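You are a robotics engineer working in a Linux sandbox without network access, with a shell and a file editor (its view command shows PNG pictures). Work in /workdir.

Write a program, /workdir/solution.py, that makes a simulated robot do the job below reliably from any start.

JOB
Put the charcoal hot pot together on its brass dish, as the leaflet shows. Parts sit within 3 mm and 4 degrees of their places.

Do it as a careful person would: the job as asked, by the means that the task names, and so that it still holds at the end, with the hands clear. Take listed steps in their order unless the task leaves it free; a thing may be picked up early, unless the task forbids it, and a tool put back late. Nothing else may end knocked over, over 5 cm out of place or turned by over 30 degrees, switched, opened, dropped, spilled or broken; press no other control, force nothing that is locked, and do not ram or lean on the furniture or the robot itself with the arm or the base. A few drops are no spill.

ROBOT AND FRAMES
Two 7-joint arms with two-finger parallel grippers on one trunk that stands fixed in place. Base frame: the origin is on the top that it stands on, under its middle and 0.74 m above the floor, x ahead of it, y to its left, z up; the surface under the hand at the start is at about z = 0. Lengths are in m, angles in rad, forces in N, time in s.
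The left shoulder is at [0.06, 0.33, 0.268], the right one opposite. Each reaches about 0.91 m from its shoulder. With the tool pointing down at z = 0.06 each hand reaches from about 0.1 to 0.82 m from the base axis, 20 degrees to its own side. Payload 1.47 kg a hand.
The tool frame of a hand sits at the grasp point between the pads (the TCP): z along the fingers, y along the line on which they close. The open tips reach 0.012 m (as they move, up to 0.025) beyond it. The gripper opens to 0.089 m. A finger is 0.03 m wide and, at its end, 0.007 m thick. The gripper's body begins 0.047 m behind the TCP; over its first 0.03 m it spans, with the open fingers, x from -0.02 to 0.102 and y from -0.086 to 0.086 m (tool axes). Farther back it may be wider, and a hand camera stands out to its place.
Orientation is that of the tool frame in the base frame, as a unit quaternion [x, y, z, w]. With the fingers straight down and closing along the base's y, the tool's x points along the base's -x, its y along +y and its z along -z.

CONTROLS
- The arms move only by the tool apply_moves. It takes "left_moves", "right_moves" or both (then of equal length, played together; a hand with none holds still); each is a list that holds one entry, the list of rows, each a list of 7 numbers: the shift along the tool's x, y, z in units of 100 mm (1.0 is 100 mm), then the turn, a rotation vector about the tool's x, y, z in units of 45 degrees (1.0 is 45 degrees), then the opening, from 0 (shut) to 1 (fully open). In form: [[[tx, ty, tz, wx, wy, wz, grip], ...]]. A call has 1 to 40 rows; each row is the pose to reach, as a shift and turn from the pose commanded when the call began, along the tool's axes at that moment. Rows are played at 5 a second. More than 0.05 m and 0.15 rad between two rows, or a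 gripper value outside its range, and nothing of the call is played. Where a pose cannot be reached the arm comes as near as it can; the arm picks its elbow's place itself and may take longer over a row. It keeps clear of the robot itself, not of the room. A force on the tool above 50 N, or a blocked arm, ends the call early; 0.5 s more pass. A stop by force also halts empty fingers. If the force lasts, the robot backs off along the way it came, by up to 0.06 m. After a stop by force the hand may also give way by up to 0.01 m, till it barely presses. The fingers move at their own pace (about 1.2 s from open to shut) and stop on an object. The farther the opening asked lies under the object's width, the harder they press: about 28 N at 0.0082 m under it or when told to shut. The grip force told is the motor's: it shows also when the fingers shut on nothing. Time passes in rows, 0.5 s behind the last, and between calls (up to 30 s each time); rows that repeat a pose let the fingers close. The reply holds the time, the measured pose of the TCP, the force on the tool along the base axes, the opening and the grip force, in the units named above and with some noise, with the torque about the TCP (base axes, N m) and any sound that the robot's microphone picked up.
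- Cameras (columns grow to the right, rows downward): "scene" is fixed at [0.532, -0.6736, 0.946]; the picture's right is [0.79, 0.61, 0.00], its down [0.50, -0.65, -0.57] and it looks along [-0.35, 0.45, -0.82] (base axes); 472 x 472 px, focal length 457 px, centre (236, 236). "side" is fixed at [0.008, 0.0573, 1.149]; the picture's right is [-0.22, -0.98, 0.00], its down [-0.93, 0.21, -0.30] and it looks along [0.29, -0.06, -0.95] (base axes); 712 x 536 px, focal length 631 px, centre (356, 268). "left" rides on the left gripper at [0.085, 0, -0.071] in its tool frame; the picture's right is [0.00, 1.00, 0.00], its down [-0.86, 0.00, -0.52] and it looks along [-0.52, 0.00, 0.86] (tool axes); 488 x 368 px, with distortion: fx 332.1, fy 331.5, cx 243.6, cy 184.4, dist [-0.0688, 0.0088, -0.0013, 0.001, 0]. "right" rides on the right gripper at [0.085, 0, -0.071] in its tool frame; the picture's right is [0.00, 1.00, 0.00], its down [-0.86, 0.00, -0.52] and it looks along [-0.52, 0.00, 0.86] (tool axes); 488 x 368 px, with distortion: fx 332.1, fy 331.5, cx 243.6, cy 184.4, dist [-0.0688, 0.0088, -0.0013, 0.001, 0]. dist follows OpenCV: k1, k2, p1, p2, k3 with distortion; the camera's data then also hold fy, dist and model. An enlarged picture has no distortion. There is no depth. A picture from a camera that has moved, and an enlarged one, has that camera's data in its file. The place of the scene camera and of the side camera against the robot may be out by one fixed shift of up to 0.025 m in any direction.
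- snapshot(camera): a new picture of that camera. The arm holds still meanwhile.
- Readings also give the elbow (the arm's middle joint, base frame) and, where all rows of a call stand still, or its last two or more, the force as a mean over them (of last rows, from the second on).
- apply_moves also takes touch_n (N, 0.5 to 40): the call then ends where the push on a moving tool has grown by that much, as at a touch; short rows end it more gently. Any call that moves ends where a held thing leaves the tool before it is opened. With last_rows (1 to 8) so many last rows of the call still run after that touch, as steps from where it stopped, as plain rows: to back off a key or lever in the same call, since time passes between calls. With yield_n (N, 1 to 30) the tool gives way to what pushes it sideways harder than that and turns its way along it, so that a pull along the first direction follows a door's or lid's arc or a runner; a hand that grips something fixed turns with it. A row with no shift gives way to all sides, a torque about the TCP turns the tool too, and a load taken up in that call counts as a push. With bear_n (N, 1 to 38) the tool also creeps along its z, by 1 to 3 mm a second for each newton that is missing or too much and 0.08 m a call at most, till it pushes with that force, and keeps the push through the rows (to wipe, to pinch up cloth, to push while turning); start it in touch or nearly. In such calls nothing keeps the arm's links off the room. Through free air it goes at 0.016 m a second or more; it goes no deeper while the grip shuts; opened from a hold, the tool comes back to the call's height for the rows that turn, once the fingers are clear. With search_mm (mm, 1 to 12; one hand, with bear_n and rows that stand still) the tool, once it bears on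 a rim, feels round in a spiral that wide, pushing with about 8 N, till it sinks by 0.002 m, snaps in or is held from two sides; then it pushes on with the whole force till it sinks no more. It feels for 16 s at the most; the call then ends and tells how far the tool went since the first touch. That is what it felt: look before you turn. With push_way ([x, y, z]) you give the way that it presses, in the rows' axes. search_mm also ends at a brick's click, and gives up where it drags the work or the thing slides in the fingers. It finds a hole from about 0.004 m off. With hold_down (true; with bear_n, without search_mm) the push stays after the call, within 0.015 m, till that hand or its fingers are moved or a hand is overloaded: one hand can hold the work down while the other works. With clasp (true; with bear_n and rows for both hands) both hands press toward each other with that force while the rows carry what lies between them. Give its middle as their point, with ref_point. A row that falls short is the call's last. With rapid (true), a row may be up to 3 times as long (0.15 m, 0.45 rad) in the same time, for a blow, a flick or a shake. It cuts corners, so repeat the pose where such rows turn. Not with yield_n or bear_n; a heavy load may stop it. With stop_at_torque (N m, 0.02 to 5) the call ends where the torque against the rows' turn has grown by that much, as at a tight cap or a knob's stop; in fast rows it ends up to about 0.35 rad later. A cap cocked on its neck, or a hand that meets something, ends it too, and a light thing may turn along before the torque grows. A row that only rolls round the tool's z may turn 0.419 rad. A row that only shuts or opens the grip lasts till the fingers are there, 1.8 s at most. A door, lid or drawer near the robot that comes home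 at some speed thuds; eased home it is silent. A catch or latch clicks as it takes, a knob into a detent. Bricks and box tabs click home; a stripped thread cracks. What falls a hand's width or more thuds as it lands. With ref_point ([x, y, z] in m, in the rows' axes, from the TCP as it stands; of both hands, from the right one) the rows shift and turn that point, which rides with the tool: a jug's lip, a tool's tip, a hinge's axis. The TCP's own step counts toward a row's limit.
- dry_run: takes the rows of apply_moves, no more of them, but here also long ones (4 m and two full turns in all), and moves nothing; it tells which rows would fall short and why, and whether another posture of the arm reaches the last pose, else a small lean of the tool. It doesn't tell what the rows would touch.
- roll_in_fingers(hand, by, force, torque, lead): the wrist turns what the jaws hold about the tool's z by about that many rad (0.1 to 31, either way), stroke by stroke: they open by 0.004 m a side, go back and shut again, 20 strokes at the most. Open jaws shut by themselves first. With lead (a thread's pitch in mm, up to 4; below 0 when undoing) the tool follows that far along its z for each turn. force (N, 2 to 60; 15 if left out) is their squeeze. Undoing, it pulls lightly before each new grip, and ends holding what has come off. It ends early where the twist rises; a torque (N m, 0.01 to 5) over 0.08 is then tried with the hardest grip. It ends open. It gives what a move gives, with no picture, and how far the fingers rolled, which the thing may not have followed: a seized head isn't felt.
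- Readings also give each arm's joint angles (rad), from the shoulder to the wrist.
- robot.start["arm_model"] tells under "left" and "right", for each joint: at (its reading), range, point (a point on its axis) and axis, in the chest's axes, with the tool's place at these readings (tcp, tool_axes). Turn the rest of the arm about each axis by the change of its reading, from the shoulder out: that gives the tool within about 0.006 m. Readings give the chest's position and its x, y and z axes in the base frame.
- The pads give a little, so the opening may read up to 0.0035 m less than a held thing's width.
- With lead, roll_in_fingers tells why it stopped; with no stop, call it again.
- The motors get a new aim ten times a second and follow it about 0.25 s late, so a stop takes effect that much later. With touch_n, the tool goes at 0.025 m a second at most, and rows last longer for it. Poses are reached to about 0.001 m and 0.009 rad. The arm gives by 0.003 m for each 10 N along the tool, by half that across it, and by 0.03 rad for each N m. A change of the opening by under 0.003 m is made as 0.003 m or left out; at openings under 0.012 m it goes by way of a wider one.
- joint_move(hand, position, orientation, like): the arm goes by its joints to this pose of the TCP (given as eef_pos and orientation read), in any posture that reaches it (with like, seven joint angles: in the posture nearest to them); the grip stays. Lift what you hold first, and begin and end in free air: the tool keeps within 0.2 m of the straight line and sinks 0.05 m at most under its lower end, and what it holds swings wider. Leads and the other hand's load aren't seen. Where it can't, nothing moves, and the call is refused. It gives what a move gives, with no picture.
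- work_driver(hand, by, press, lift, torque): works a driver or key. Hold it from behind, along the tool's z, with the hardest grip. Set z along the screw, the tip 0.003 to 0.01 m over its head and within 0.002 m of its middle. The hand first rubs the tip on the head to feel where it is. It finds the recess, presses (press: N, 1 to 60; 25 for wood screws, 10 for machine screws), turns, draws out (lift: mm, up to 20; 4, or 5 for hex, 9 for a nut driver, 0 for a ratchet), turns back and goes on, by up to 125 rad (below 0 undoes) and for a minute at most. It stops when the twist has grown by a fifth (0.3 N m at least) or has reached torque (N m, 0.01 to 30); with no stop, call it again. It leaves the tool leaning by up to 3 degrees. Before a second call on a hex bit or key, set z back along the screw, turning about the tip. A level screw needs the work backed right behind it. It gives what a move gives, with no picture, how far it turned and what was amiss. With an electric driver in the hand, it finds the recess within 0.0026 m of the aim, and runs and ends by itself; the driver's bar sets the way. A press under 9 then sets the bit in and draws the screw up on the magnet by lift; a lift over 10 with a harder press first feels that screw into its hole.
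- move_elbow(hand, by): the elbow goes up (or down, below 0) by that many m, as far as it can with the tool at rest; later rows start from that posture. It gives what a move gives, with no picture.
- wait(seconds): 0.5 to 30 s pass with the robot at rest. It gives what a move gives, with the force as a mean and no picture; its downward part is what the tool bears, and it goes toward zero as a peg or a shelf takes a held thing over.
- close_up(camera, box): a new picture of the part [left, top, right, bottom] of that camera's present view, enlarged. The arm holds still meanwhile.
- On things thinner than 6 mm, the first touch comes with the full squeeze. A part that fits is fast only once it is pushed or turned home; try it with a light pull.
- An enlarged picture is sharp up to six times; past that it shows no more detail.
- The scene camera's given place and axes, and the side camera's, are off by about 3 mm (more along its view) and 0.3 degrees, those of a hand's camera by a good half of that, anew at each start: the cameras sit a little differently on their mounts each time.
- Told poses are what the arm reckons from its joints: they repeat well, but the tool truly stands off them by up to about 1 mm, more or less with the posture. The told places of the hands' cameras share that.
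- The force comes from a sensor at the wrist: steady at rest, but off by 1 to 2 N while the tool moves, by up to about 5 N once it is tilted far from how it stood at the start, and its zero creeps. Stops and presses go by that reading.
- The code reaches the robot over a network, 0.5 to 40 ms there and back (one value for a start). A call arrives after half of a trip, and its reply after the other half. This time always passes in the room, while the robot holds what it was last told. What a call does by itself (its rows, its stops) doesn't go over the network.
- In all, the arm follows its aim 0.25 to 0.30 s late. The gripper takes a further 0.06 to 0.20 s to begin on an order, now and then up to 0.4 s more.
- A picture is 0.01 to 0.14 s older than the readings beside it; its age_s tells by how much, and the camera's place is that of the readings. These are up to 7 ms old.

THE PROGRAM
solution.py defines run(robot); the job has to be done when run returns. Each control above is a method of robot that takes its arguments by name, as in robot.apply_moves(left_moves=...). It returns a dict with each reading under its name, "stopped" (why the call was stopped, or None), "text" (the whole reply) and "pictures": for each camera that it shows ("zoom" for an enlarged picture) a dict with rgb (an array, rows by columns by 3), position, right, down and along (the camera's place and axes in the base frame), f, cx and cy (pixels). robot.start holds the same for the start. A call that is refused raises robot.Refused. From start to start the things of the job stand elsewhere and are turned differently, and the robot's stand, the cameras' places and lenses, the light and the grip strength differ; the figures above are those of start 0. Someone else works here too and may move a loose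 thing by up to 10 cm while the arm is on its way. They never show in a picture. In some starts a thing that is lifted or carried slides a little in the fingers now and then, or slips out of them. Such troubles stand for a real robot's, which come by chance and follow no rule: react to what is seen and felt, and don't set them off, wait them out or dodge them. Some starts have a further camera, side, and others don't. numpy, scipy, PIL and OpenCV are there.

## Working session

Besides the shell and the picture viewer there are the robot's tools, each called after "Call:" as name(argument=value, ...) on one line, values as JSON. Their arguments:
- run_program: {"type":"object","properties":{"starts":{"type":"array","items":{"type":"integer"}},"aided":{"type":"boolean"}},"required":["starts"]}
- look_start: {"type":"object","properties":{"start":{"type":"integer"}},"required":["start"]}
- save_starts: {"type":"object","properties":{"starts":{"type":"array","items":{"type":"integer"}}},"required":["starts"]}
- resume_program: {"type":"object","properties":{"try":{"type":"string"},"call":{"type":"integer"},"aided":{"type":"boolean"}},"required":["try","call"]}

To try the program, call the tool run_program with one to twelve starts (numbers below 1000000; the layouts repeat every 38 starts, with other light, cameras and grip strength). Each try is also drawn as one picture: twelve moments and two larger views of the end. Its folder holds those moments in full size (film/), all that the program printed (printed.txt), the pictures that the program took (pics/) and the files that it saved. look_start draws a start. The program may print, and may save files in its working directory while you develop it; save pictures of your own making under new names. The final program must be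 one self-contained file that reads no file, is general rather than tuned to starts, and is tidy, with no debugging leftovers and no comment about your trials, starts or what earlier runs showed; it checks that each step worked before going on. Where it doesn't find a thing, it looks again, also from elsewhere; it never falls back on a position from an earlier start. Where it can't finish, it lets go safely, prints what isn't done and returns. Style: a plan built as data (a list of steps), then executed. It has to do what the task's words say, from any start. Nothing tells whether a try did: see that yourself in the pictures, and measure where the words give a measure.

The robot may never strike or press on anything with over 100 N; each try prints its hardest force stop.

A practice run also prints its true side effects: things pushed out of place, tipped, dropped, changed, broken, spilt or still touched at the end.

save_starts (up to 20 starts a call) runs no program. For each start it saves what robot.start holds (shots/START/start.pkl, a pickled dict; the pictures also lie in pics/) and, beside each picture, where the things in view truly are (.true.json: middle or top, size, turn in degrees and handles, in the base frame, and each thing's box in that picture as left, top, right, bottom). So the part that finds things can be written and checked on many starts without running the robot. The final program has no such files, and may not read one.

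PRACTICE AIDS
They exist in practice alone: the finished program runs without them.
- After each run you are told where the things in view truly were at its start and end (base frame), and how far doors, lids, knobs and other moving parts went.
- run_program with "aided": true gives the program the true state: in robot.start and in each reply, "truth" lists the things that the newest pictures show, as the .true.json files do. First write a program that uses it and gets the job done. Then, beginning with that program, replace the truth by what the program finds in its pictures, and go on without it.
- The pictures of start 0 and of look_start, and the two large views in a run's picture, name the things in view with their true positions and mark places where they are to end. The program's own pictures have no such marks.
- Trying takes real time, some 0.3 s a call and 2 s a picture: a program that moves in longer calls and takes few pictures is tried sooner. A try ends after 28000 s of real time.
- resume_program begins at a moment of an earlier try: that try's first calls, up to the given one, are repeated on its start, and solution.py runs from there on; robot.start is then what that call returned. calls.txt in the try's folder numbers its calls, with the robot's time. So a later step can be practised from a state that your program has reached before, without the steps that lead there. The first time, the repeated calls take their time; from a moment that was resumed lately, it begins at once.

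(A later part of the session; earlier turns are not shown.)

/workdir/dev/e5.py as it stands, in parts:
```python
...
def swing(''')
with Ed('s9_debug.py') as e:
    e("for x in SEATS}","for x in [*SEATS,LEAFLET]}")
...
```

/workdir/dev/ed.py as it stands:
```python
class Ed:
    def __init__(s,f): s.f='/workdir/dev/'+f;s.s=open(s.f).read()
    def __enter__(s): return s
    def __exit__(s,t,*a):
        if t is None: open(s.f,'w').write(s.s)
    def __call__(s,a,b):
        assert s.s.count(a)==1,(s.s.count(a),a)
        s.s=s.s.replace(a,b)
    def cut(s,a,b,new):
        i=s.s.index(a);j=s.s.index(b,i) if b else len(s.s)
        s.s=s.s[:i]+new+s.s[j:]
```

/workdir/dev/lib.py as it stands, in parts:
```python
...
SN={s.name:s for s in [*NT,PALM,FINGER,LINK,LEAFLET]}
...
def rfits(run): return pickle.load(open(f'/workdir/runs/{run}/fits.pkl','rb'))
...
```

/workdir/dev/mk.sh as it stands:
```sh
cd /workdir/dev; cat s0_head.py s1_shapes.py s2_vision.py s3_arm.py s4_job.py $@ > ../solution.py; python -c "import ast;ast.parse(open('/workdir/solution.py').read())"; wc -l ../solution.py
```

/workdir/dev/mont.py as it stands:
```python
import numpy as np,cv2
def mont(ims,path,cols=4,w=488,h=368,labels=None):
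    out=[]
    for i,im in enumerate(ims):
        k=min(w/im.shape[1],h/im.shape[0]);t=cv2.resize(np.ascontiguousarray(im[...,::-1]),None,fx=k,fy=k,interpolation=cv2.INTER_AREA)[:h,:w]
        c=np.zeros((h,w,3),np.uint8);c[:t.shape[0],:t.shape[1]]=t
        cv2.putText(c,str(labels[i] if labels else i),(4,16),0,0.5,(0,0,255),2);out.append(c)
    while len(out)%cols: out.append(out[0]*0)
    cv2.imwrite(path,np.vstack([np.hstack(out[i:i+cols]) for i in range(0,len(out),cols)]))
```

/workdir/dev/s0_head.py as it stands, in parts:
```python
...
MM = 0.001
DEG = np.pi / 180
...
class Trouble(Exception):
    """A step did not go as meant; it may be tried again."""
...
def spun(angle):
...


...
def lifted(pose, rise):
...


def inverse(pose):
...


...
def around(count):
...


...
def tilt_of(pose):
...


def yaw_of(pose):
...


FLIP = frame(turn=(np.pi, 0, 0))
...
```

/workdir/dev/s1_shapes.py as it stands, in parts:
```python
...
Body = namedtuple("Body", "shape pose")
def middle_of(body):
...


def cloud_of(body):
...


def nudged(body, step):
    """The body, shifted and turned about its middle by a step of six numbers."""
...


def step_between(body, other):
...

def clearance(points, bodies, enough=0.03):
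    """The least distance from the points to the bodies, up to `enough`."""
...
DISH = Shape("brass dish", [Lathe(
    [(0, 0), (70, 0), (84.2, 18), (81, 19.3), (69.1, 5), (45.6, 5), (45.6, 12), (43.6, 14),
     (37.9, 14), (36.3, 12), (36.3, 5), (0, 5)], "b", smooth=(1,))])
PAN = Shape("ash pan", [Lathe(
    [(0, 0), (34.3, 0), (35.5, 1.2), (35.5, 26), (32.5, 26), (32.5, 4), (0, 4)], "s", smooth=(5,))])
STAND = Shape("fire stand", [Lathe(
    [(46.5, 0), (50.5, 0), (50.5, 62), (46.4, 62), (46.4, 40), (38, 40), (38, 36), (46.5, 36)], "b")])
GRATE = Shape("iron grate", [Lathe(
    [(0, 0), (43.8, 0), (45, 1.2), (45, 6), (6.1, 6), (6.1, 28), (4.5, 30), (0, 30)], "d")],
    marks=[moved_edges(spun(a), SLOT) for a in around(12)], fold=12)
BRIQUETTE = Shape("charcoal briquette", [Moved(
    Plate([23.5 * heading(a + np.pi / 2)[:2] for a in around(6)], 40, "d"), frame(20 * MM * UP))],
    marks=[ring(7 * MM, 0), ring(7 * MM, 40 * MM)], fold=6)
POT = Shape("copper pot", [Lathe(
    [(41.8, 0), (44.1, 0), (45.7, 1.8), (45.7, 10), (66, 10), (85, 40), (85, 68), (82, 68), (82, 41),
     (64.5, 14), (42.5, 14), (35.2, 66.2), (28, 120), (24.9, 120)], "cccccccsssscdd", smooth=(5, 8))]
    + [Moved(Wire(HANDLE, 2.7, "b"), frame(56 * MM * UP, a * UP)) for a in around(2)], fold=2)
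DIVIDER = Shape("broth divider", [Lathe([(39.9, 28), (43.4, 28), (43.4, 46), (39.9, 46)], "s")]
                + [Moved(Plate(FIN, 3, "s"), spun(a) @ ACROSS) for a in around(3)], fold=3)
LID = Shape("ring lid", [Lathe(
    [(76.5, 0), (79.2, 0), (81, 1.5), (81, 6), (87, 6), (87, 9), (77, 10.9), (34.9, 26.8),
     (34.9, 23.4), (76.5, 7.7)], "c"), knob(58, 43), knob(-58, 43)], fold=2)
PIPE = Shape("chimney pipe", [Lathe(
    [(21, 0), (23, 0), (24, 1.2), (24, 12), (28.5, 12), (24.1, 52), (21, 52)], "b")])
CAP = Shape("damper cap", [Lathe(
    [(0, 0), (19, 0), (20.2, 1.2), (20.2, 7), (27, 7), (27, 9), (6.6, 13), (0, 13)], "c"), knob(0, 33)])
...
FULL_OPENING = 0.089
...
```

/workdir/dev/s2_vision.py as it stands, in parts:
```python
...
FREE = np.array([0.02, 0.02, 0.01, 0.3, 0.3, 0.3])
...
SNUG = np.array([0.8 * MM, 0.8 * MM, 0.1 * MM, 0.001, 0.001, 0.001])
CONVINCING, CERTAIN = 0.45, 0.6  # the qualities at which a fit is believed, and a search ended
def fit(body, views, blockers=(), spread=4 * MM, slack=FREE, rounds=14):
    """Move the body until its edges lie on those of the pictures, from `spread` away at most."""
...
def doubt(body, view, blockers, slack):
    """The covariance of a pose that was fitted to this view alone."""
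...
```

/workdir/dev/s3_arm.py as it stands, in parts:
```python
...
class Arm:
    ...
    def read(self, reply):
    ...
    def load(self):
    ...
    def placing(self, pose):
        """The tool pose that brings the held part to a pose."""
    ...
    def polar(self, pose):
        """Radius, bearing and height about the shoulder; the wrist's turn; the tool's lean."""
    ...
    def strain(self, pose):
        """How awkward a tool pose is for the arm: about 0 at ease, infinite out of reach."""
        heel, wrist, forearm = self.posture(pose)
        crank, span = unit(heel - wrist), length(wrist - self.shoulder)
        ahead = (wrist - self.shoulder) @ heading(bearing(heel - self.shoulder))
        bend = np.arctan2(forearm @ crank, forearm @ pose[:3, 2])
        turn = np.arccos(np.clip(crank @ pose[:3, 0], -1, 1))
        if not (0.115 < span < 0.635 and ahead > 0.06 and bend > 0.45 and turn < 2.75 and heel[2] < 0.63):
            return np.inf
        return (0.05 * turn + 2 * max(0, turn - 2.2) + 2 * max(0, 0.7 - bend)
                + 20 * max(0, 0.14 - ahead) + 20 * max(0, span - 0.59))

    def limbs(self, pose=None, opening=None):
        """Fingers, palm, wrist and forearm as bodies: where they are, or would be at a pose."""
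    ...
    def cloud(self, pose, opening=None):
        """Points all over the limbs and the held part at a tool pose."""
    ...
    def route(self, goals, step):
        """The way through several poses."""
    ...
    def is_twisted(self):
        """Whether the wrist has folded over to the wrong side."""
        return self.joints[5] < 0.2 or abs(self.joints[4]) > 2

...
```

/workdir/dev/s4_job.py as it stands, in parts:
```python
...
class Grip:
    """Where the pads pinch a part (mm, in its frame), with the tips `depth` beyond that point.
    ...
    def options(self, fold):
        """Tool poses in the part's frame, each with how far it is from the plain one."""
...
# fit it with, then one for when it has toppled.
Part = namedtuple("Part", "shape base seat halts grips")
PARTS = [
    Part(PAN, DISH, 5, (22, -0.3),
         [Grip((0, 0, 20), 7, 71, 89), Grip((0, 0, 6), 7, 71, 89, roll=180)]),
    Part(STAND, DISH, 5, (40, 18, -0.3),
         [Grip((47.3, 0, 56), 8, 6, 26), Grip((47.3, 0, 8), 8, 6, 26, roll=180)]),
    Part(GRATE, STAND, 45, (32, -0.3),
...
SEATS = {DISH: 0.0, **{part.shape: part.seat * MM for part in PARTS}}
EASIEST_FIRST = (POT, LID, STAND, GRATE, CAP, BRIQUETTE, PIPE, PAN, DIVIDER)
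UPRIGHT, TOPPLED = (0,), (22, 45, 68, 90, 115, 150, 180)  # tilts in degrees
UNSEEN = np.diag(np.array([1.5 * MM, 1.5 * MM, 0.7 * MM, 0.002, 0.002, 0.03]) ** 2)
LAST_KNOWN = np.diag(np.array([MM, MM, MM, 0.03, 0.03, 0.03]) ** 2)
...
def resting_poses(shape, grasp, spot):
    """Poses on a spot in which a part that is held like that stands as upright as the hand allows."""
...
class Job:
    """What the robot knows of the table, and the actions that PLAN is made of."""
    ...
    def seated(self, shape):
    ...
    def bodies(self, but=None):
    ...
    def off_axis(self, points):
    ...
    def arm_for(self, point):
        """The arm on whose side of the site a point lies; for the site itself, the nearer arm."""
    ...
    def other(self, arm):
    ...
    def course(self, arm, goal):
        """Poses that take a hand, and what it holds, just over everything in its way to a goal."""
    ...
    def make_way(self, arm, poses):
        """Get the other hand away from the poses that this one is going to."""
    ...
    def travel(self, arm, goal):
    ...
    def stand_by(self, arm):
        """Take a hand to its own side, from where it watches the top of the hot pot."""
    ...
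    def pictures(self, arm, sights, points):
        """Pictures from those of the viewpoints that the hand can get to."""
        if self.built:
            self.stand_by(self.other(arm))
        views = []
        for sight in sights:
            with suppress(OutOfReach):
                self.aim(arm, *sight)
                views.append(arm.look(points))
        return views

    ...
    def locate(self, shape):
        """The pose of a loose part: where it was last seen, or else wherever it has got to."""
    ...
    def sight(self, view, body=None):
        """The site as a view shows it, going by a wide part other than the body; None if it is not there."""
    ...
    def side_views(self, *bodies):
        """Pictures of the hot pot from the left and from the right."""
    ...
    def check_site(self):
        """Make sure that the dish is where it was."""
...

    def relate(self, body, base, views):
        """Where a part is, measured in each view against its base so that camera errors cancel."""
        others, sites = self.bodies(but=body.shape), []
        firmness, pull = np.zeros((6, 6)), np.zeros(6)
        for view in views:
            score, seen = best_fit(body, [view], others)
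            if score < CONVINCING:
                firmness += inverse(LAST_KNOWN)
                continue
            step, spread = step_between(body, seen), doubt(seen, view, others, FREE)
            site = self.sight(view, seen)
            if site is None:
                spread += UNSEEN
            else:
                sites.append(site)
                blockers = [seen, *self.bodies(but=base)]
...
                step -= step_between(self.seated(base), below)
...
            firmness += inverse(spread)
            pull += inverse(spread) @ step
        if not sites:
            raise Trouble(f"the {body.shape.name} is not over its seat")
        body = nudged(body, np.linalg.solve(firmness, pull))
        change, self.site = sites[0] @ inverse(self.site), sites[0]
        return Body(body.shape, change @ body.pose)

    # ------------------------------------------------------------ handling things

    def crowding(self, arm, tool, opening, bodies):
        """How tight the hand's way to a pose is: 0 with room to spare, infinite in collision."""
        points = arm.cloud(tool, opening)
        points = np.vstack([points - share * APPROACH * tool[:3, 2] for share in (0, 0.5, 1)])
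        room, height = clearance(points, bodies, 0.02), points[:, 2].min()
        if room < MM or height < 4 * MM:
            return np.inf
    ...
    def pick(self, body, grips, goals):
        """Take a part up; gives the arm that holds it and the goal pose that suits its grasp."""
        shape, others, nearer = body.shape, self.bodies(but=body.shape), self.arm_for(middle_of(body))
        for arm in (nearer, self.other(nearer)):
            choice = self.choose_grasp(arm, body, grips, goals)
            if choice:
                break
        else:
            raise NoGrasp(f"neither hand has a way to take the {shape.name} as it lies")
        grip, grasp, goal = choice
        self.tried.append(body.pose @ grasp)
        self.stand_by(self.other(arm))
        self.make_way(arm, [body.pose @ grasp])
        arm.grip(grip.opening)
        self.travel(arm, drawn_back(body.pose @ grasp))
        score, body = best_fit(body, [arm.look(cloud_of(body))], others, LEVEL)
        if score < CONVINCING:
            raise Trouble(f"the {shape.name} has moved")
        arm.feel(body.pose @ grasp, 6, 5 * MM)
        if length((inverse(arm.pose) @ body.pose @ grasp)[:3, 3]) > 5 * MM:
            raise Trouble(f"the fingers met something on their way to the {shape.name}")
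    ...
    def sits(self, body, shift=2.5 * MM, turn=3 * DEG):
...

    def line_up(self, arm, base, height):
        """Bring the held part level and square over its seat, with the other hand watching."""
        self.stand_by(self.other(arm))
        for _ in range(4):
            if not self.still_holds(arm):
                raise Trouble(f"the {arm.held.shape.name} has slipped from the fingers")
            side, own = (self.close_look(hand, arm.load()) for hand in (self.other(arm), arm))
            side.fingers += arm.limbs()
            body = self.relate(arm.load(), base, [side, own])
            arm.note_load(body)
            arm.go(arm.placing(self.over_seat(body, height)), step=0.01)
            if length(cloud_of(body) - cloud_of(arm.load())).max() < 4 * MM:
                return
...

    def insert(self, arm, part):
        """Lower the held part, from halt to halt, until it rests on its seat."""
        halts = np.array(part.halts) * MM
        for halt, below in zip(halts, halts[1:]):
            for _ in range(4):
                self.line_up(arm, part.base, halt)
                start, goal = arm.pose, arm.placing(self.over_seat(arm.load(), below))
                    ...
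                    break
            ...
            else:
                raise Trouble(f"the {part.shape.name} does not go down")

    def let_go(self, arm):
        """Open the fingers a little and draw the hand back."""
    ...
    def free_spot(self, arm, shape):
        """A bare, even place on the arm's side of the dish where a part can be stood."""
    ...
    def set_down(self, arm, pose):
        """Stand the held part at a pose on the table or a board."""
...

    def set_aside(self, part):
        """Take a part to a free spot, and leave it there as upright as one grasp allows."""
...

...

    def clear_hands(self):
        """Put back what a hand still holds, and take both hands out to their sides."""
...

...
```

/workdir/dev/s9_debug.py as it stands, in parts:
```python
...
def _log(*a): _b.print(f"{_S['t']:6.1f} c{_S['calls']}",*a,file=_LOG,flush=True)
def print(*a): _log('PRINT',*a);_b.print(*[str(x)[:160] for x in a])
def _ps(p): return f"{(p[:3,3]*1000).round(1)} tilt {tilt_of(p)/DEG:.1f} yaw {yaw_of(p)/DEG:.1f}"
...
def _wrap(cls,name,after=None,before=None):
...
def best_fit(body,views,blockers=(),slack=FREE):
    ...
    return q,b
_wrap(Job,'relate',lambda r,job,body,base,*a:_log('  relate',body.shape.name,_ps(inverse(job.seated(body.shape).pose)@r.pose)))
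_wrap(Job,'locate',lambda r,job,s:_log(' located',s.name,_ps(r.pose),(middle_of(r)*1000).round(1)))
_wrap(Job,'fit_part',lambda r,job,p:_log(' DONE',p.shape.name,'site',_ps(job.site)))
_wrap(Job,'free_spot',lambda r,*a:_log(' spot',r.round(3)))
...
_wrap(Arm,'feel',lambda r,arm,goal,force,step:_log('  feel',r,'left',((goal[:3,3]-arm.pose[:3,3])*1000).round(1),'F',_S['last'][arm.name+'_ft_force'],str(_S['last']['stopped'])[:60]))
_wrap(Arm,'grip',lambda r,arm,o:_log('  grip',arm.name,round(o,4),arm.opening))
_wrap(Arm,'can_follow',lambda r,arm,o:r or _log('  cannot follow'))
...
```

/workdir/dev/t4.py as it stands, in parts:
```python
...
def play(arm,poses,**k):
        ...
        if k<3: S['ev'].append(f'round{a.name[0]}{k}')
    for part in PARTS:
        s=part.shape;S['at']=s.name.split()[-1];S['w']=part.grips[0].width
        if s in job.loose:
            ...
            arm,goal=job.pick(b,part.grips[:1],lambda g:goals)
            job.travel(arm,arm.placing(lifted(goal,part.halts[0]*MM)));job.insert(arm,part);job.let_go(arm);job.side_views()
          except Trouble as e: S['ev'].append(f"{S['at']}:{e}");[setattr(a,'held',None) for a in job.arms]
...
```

```bash
cd /workdir/runs && grep -A1 "located broth" 019_*/log.txt | grep -v "^--" | cut -c10-200 | sed 's/log.txt. *[0-9.]* c[0-9]*//'; grep -B1 -A6 "neither" 019_start8/log.txt | head -0; sed -n '/STEP fit the broth/,/DONE/p' 019_start8/log.txt | grep -v "fit#" | cut -c1-170 | head -24
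```

```text
0/  located broth divider [ 227.1 -509.     5.2] tilt 7.7 yaw 12.9 [ 227.9 -511.9   28. ]
0/  grasp right pitch 0 [ 0.26 -1.07  0.05 -1.32  0.13  0.04] [ 0.5   0.69  0.12 -0.09 -0.   -0.  ] tilt 0
11/  located broth divider [ 201.5 -593.6    8.1] tilt 6.8 yaw -9.0 [ 199.  -594.7   31. ]
11/  grasp right pitch 0 [ 0.36 -1.03  0.06  0.35  0.05 -0.11] [ 0.44  0.34  0.12 -0.68 -0.    0.  ] tilt 0
14/  located broth divider [ 193.1 -475.1    7.7] tilt 6.7 yaw 71.1 [ 190.5 -474.3   30.6]
14/  grasp right pitch 0 [ 0.25 -0.97  0.06 -0.4  -0.03 -0.11] [ 0.41  0.33  0.12 -0.82 -0.    0.  ] tilt 0
18/  located broth divider [ 187.9 -570.4    5. ] tilt 7.5 yaw 62.2 [ 185.5 -572.3   27.8]
18/  grasp right pitch 0 [ 0.23 -1.27  0.05 -2.36  0.08 -0.1 ] [ 0.45  0.52  0.12  0.5  -0.   -0.  ] tilt 0
18/  located broth divider [ 185.2 -568.1    5.3] tilt 7.5 yaw 60.6 [ 182.8 -569.9   28.1]
18/  grasp right pitch 0 [ 0.33 -1.19  0.05 -0.37  0.08 -0.11] [ 0.45  0.52  0.12  0.5  -0.   -0.  ] tilt 0
18/  located broth divider [ 185.8 -574.2    5.4] tilt 7.5 yaw 60.7 [ 183.4 -576.    28.2]
18/  grasp right pitch 0 [ 0.28 -0.9   0.06  1.43  0.08 -0.1 ] [ 0.45  0.52  0.12  0.5  -0.   -0.  ] tilt 0
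2/  located broth divider [ 200.3 -561.4    5. ] tilt 7.4 yaw 54.6 [ 197.6 -562.7   27.8]
2/  grasp right pitch 0 [ 0.32 -1.16  0.05 -0.51  0.06 -0.12] [ 0.32  0.79  0.12  0.66 -0.   -0.  ] tilt 0
2/  located broth divider [ 187.7 -567.7    5. ] tilt 7.5 yaw 63.7 [ 185.2 -569.4   27.8]
2/  grasp right pitch 0 [ 0.22 -1.27  0.05 -2.33  0.07 -0.11] [ 0.32  0.79  0.12  0.66 -0.   -0.  ] tilt 0
20/  located broth divider [ 130.2 -661.7    4.6] tilt 6.9 yaw 111.7 [ 128.  -660.1   27.4]
20/  grasp right none
20/  located broth divider [ 130.4 -661.8    4.9] tilt 7.0 yaw 111.7 [ 128.1 -660.1   27.8]
20/  grasp right pitch 15 [ 0.39 -1.26  0.06  0.6   0.09  0.11] [ 0.33 -0.7   0.05  0.18  0.13  0.23] tilt 0
20/  located broth divider [ 253.  -509.9   10.9] tilt 0.5 yaw 119.4 [ 253.2 -510.    33.9]
20/  grasp right pitch 0 [ 0.23 -0.55  0.06  2.11  0.    0.01] [ 0.32  0.48  0.12  0.16 -0.   -0.  ] tilt 0
24/  located broth divider [ 188.7 -448.2    8. ] tilt 6.7 yaw 86.4 [ 186.1 -448.1   30.8]
24/  grasp right pitch 0 [ 0.23 -0.86  0.06 -0.25 -0.01 -0.12] [ 0.49  0.63  0.12 -0.14 -0.   -0.  ] tilt 0
5/  located broth divider [ 206.4 -413.8    8.4] tilt 6.6 yaw 6.9 [ 204.3 -415.5   31.2]
5/  grasp right pitch 0 [ 0.23 -0.51  0.06  0.11  0.07 -0.09] [ 0.51  0.89  0.12  0.77  0.   -0.  ] tilt 0
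6/  located broth divider [ 185.4 -580.4    4.9] tilt 7.3 yaw -5.6 [ 183.1 -578.7   27.7]
6/  grasp right pitch 0 [ 0.22 -0.97  0.05 -0.7  -0.08 -0.1 ] [ 0.33  0.55  0.13 -0.66 -0.    0.  ] tilt 0
8/  located broth divider [ 184.6 -495.1    4.7] tilt 7.1 yaw 106.4 [ 182.4 -493.2   27.6]
8/  grasp right none
8/  located broth divider [ 184.6 -495.1    4.9] tilt 7.2 yaw 106.4 [ 182.5 -493.2   27.7]
8/  grasp right pitch 15 [ 0.27 -0.89  0.06  0.13  0.1   0.1 ] [ 0.28  0.34  0.05 -0.34 -0.    0.26] tilt 0
8/  located broth divider [ 256.6 -238.4    7.8] tilt 6.8 yaw 148.5 [ 255.5 -235.9   30.6]
8/  grasp right pitch 0 [ 0.22  0.74  0.05  1.33 -0.11 -0.05] [ 0.49  0.79  0.12  0.85  0.   -0.  ] tilt 0
 442.3 c250 STEP fit the broth divider
 448.3 c252   grip left 0.089 0.0887
 448.3 c253   grip left 0.089 0.0887
 454.8 c256   grip right 0.089 0.0887
 457.8 c259   grip right 0.089 0.0887
 457.8 c260  located broth divider [ 184.6 -495.1    4.7] tilt 7.1 yaw 106.4 [ 182.4 -493.2   27.6]
 457.8 c260  grasp right none
 457.8 c260  grasp left none
 457.8 c260   grip left 0.089 0.0887
 464.0 c262   grip right 0.089 0.0887
 467.3 c265   grip right 0.089 0.0887
 467.3 c266  spot [ 0.256 -0.238  0.   ]
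 467.3 c266   grip left 0.089 0.0887
 473.1 c269   grip right 0.089 0.0887
 476.2 c272   grip right 0.089 0.0887
 476.2 c273  located broth divider [ 184.6 -495.1    4.9] tilt 7.2 yaw 106.4 [ 182.5 -493.2   27.7]
 476.2 c274  grasp right pitch 15 [ 0.27 -0.89  0.06  0.13  0.1   0.1 ] [ 0.28  0.34  0.05 -0.34 -0.    0.26] tilt 0
 476.2 c274   grip left 0.089 0.0887
 480.2 c275   grip right 0.024 0.0241
 486.3 c278   feel None left [-0.4 -0.   0.5] F [-0.2, 0.4, 1.0] None
 488.1 c279   grip right 0 0.0029
 497.9 c284   feel None left [ -0.1   0.3 -25. ] F [-0.5, 0.6, 1.8] stopped in row 9 (right hand): the force on the tool changed
 499.4 c285   grip right 0.014 0.0139
 502.1 c286   feel None left [-0.4 -0.   0.3] F [-0.4, 0.6, 1.3] None
```

```bash
cd /workdir/dev && cat >> lib.py <<'EOF'
def rjob(run,call):
    n=int(run.split('start')[1])
    class R: start=pickle.load(open(f'/workdir/shots/{n%38}/start.pkl','rb'))
    job=Job(R());s=pickle.load(open(f'/workdir/runs/{run}/state{call}.pkl','rb'))
    job.site=s['site'];job.built=[SN[n] for n in s['built']];job.loose={SN[n]:Body(SN[n],p) for n,p in s['loose']}
    return job
EOF
cat > x6.py <<'EOF'
from lib import *
run='019_start8';job=rjob(run,250);arm=job.arms[1]
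f=[f for f in rfits(run) if f['name']=='broth divider'][0];body=Body(DIVIDER,f['pose']);print(yaw_of(body.pose)/DEG)
grip=PARTS[5].grips[0];others=job.bodies(but=DIVIDER)
for g,odd in grip.options(3):
    if odd<.5 and tilt_of(g@FLIP)<.01:
        tool=body.pose@g
        print(round(odd,2),arm.polar(tool).round(2),'strain',round(arm.strain(tool),2),'self',round(1000*clearance(cloud_of(body),arm.limbs(tool,grip.opening)),1),'crowd',round(job.crowding(arm,tool,grip.opening,others),2),[round(1000*clearance(arm.cloud(job.seated(DIVIDER).pose@spun(t)@g,.01),others),1) for t in around(3)])
EOF
python x6.py
```

```text
106.40064596367544
0.0 [ 0.19 -1.24  0.05 -1.61 -0.08 -0.09] strain inf self 4.5 crowd 0.0 [np.float64(2.5), np.float64(2.5), np.float64(2.5)]
0.4 [ 0.19 -1.24  0.05 -1.61 -0.08 -0.09] strain inf self 4.5 crowd 0.0 [np.float64(4.0), np.float64(4.0), np.float64(4.0)]
0.0 [ 0.19 -1.24  0.05  1.53 -0.08 -0.09] strain inf self 4.5 crowd 0.0 [np.float64(0.3), np.float64(0.3), np.float64(0.3)]
0.4 [ 0.19 -1.24  0.05  1.53 -0.08 -0.09] strain inf self 4.5 crowd 0.0 [np.float64(4.0), np.float64(4.0), np.float64(4.0)]
0.0 [ 0.26 -0.89  0.06  0.13 -0.08 -0.09] strain inf self 4.5 crowd 0.0 [np.float64(2.5), np.float64(2.5), np.float64(2.5)]
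0.4 [ 0.26 -0.89  0.07  0.13 -0.08 -0.09] strain inf self 4.5 crowd 0.0 [np.float64(4.0), np.float64(4.0), np.float64(4.0)]
0.0 [ 0.26 -0.89  0.06 -3.01 -0.08 -0.09] strain inf self 4.5 crowd 0.0 [np.float64(0.3), np.float64(0.3), np.float64(0.3)]
0.4 [ 0.26 -0.89  0.07 -3.01 -0.08 -0.09] strain inf self 4.5 crowd 0.0 [np.float64(4.0), np.float64(4.0), np.float64(4.0)]
0.0 [ 0.17 -0.64  0.05  1.98 -0.08 -0.09] strain inf self 4.5 crowd 0.0 [np.float64(2.5), np.float64(2.5), np.float64(2.5)]
0.4 [ 0.17 -0.64  0.06  1.98 -0.08 -0.09] strain inf self 4.5 crowd 0.0 [np.float64(4.0), np.float64(4.0), np.float64(4.0)]
0.0 [ 0.17 -0.64  0.05 -1.17 -0.08 -0.09] strain inf self 4.5 crowd 0.0 [np.float64(0.3), np.float64(0.3), np.float64(0.3)]
0.4 [ 0.17 -0.64  0.06 -1.17 -0.08 -0.09] strain inf self 4.5 crowd 0.0 [np.float64(4.0), np.float64(4.0), np.float64(4.0)]
```

```bash
cd /workdir/dev && python - <<'EOF'
from ed import Ed
with Ed('s3_arm.py') as e:
    e("bend > 0.45","bend > 0.3")
    e("self.joints[5] < 0.2 or","self.joints[5] < 0.1 or")
with Ed('s4_job.py') as e:
    e('''        for arm in (nearer, self.other(nearer)):
            choice =''','''        for arm, step_aside in itertools.product((nearer, self.other(nearer)), (self.stand_by, self.park)):
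            step_aside(self.other(arm))
            choice =''')
    e('''        self.stand_by(self.other(arm))
        self.make_way(arm, [body.pose @ grasp])''','''        self.make_way(arm, [body.pose @ grasp])''')
    e.cut('    def relate(','    # ------------------------------------------------------------ handling things','''    def relate(self, body, views):
        """Where a part is, measured in each view against its base so that camera errors cancel.

        Gives None if the part does not show there, or if it is held and its base does not show.
        """
        base, others = PARTS[body.shape].base, self.bodies(but=body.shape)
        firmness, pull, sites = np.zeros((6, 6)), np.zeros(6), []
        for view in views:
            score, seen = best_fit(body, [view], others)
            if score < CONVINCING:
                firmness += inverse(LAST_KNOWN)
                continue
            step, spread = step_between(body, seen), doubt(seen, view, others, FREE)
            site = self.sight(view, seen)
            if site is None:
                spread += UNSEEN
            else:
                sites.append(site)
                blockers = [seen, *self.bodies(but=base)]
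                below = fit(Body(base, lifted(site, SEATS[base])), [view], blockers, 1.5 * MM, SNUG)
                step -= step_between(self.seated(base), below)
                spread += doubt(below, view, blockers, SNUG)
            firmness += inverse(spread)
            pull += inverse(spread) @ step
        if not pull.any() or not sites and any(arm.held for arm in self.arms):
            return None
        on_site = inverse(self.site) @ nudged(body, np.linalg.solve(firmness, pull)).pose
        self.site = (sites + [self.site])[0]
        return Body(body.shape, self.site @ on_site)

''')
    e.cut('Part = namedtuple','EASIEST_FIRST','''Part = namedtuple("Part", "base seat halts grips")
PARTS = {
    PAN: Part(DISH, 5, (22, -0.3),
              [Grip((0, 0, 20), 7, 71, 89), Grip((0, 0, 6), 7, 71, 89, roll=180)]),
    STAND: Part(DISH, 5, (40, 18, -0.3),
                [Grip((47.3, 0, 56), 8, 6, 26), Grip((47.3, 0, 8), 8, 6, 26, roll=180)]),
    GRATE: Part(STAND, 45, (32, -0.3),
                [Grip((0, 0, 20), 9, 12, 36), Grip((35, 0, 3), 10, 6, 26, roll=90)]),
    BRIQUETTE: Part(STAND, 51, (34, -0.3),
                    [Grip((0, 0, 30), 10, 41, 64), Grip((0, 0, 26), 8, 47, 68, spin=30)]),
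    POT: Part(STAND, 57, (48, 20, -0.3),
              [Grip((0, 0, 107), 12, 61, 86), Grip((43, 0, 2), 7, 6, 26, roll=180)]),
    DIVIDER: Part(POT, 71, (118, 42, -0.3),
                  [Grip((0, 62, 35), 10, 3, 24), Grip((0, 62, 20), 10, 3, 24, roll=180)]),
    LID: Part(POT, 119, (70, 16, -0.3),
              [Grip((58, 0, 35), 7, 17.5, 32), Grip((78, 0, 5), 9, 10, 32, roll=101, spin=90)]),
    PIPE: Part(POT, 165, (22, 1.5),
               [Grip((0, 0, 37), 10, 52, 78), Grip((0, 0, 14), 8, 56, 80, roll=180)]),
    CAP: Part(PIPE, 210, (17, 1.5),
              [Grip((0, 0, 25), 8, 17.5, 40), Grip((0, 0, 6), 8, 54, 76, roll=180)])}
SEATS = {DISH: 0.0, **{shape: part.seat * MM for shape, part in PARTS.items()}}
''')
    e('def line_up(self, arm, base, height)','def line_up(self, arm, height)')
    e('''            body = self.relate(arm.load(), base, [side, own])
''','''            body = self.relate(arm.load(), [side, own])
            if not body:
                raise Trouble(f"the {arm.held.shape.name} is not over its seat")
''')
    e('''    def insert(self, arm, part):
        """Lower the held part, from halt to halt, until it rests on its seat."""
        halts = np.array(part.halts) * MM
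''','''    def insert(self, arm, seat):
        """Carry the held part over its seat and lower it, from halt to halt, until it rests there."""
        shape = arm.held.shape
        halts = np.array(PARTS[shape].halts) * MM
        self.travel(arm, arm.placing(lifted(seat, halts[0])))
''')
    e('self.line_up(arm, part.base, halt)','self.line_up(arm, halt)')
    e('{part.shape.name} does not go down','{shape.name} does not go down')
    e.cut('    def set_aside(','    def clear_hands','''    def set_aside(self, shape):
        """Take a part to a free spot, and leave it there as upright as one grasp allows."""
        spot = self.free_spot(self.arm_for(middle_of(self.loose[shape])), shape)
        self.set_down(*self.pick(self.locate(shape), PARTS[shape].grips,
                                 lambda grasp: resting_poses(shape, grasp, spot)))

    def make_room(self):
        """Stand parts further off if they lie where the hot pot will be."""
        for shape in list(PARTS)[1:]:
            if self.off_axis(cloud_of(self.loose[shape])).min() < (0.1 if SEATS[shape] > SEATS[POT] else 0.06):
                self.set_aside(shape)

    def fit_part(self, shape):
        """Fetch a part, put it on its seat and check from both sides that it sits there."""
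        self.check_site()
        body = self.locate(shape)
        if self.tried and self.built[-1] is not DISH and self.off_axis(cloud_of(body)).min() > LID.radius:
            self.review(self.built[-1], self.side_views())
        if not self.sits(body, 2 * MM):
            seats = [self.seated(shape).pose @ spun(turn) for turn in around(shape.fold or 12)]
            try:
                arm, seat = self.pick(body, PARTS[shape].grips[:1], lambda grasp: seats)
            except NoGrasp:
                self.set_aside(shape)
                raise
            self.insert(arm, seat)
            self.let_go(arm)
        views = self.side_views(self.loose[shape])
        body = self.relate(self.loose[shape], views)
        if not (body and self.sits(body)):
            raise Trouble(f"the {shape.name} does not sit in its place")
        del self.loose[shape]
        self.built.append(shape)
        self.tried.clear()
        if LID in self.built[:-1]:
            self.review(LID, views)

    def review(self, shape, views):
        """Check that a fitted part has not been jolted off its seat; if it has, go back to it."""
        body = self.relate(self.seated(shape), views)
        if body and self.sits(body, 2.8 * MM, 3.7 * DEG):
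            return
        while shape in self.built:
            top = self.built.pop()
            self.loose[top] = self.seated(top)
            if top is not shape:
                self.set_aside(top)
        raise Trouble(f"the {shape.name} has left its seat")

    def build_up_to(self, shape):
        """Fit a part, after any earlier one that had to come off again."""
        while shape not in self.built:
            self.fit_part(next(part for part in PARTS if part not in self.built))

''')
with Ed('s9_debug.py') as e:
    e("lambda r,job,body,base,*a:_log('  relate',body.shape.name,_ps(inverse(job.seated(body.shape).pose)@r.pose))","lambda r,job,body,*a:_log('  relate',body.shape.name,r and _ps(inverse(job.seated(body.shape).pose)@r.pose))")
    e("_log(' DONE',p.shape.name","_log(' DONE',p.name")
    e("_wrap(Arm,'grip',lambda r,arm,o:_log(","_wrap(Arm,'grip',lambda r,arm,o:o<.089 and _log(")
with Ed('t4.py') as e:
    e("for part in PARTS:\n        s=part.shape;","for s,part in PARTS.items():\n        ")
    e("job.travel(arm,arm.placing(lifted(goal,part.halts[0]*MM)));job.insert(arm,part)","job.insert(arm,goal)")
with Ed('t1.py') as e:
    e("for part in PARTS:\n    s=part.shape;","for s,part in PARTS.items():\n    ")
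EOF
cat > x_drop.py <<'EOF'

# ---- drop tests: open the fingers during the carry
_DROP=None
_ins=Job.insert
def _insert(job,arm,seat):
    global _DROP
    if _DROP is None:
        rng=np.random.default_rng(int(abs(job.arms[0].lens['f'])*1000)+_SEED)
        w=np.array([1,1,1.5,1.5,1.5,2,2.5,3,3]);names=list(PARTS)
        _DROP={names[k]:rng.uniform(.02,.17) for k in rng.choice(9,3,False,w/w.sum())}
        _log('DROPS',{s.name:round(d,3) for s,d in _DROP.items()})
    shape=arm.held.shape
    if shape not in _DROP: return _ins(job,arm,seat)
    d=_DROP.pop(shape)
    poses=job.course(arm,arm.placing(lifted(seat,PARTS[shape].halts[0]*MM)));job.make_way(arm,poses)
    poses=arm.route(poses,.03)
    k=next(i for i,p in enumerate(poses) if job.off_axis((p@arm.held.pose)[:3,3])<d+.02)
    if k>6: arm.play(poses[:k-5]);poses=poses[k-5:];k=5
    rows=arm.rows(poses[:k+3])
    for r in rows[arm.name+'_moves'][0][k:]: r[6]=min(1,(arm.opening+.014)/FULL_OPENING)
    arm.read(arm.robot.apply_moves(**rows))
    raise Trouble(f"TEST DROP {shape.name} at {(arm.load().pose[:3,3]-job.site[:3,3]).round(3)}")
Job.insert=_insert
_SEED=0
EOF
python t4.py 8 && sh mk.sh s9_debug.py x_drop.py
```

```text
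8 [ 0.41 -0.05] 13 rows 1798 arm gap 34 [] 11
1749 ../solution.py
```

```bash
cd /workdir/dev && python - <<'EOF'
from ed import Ed
with Ed('s4_job.py') as e:
    e("self.sits(body, 2 * MM)","self.sits(body, 1.5 * MM, 2 * DEG)")
EOF
sh mk.sh s9_debug.py x_drop.py
```

```text
1749 ../solution.py
```

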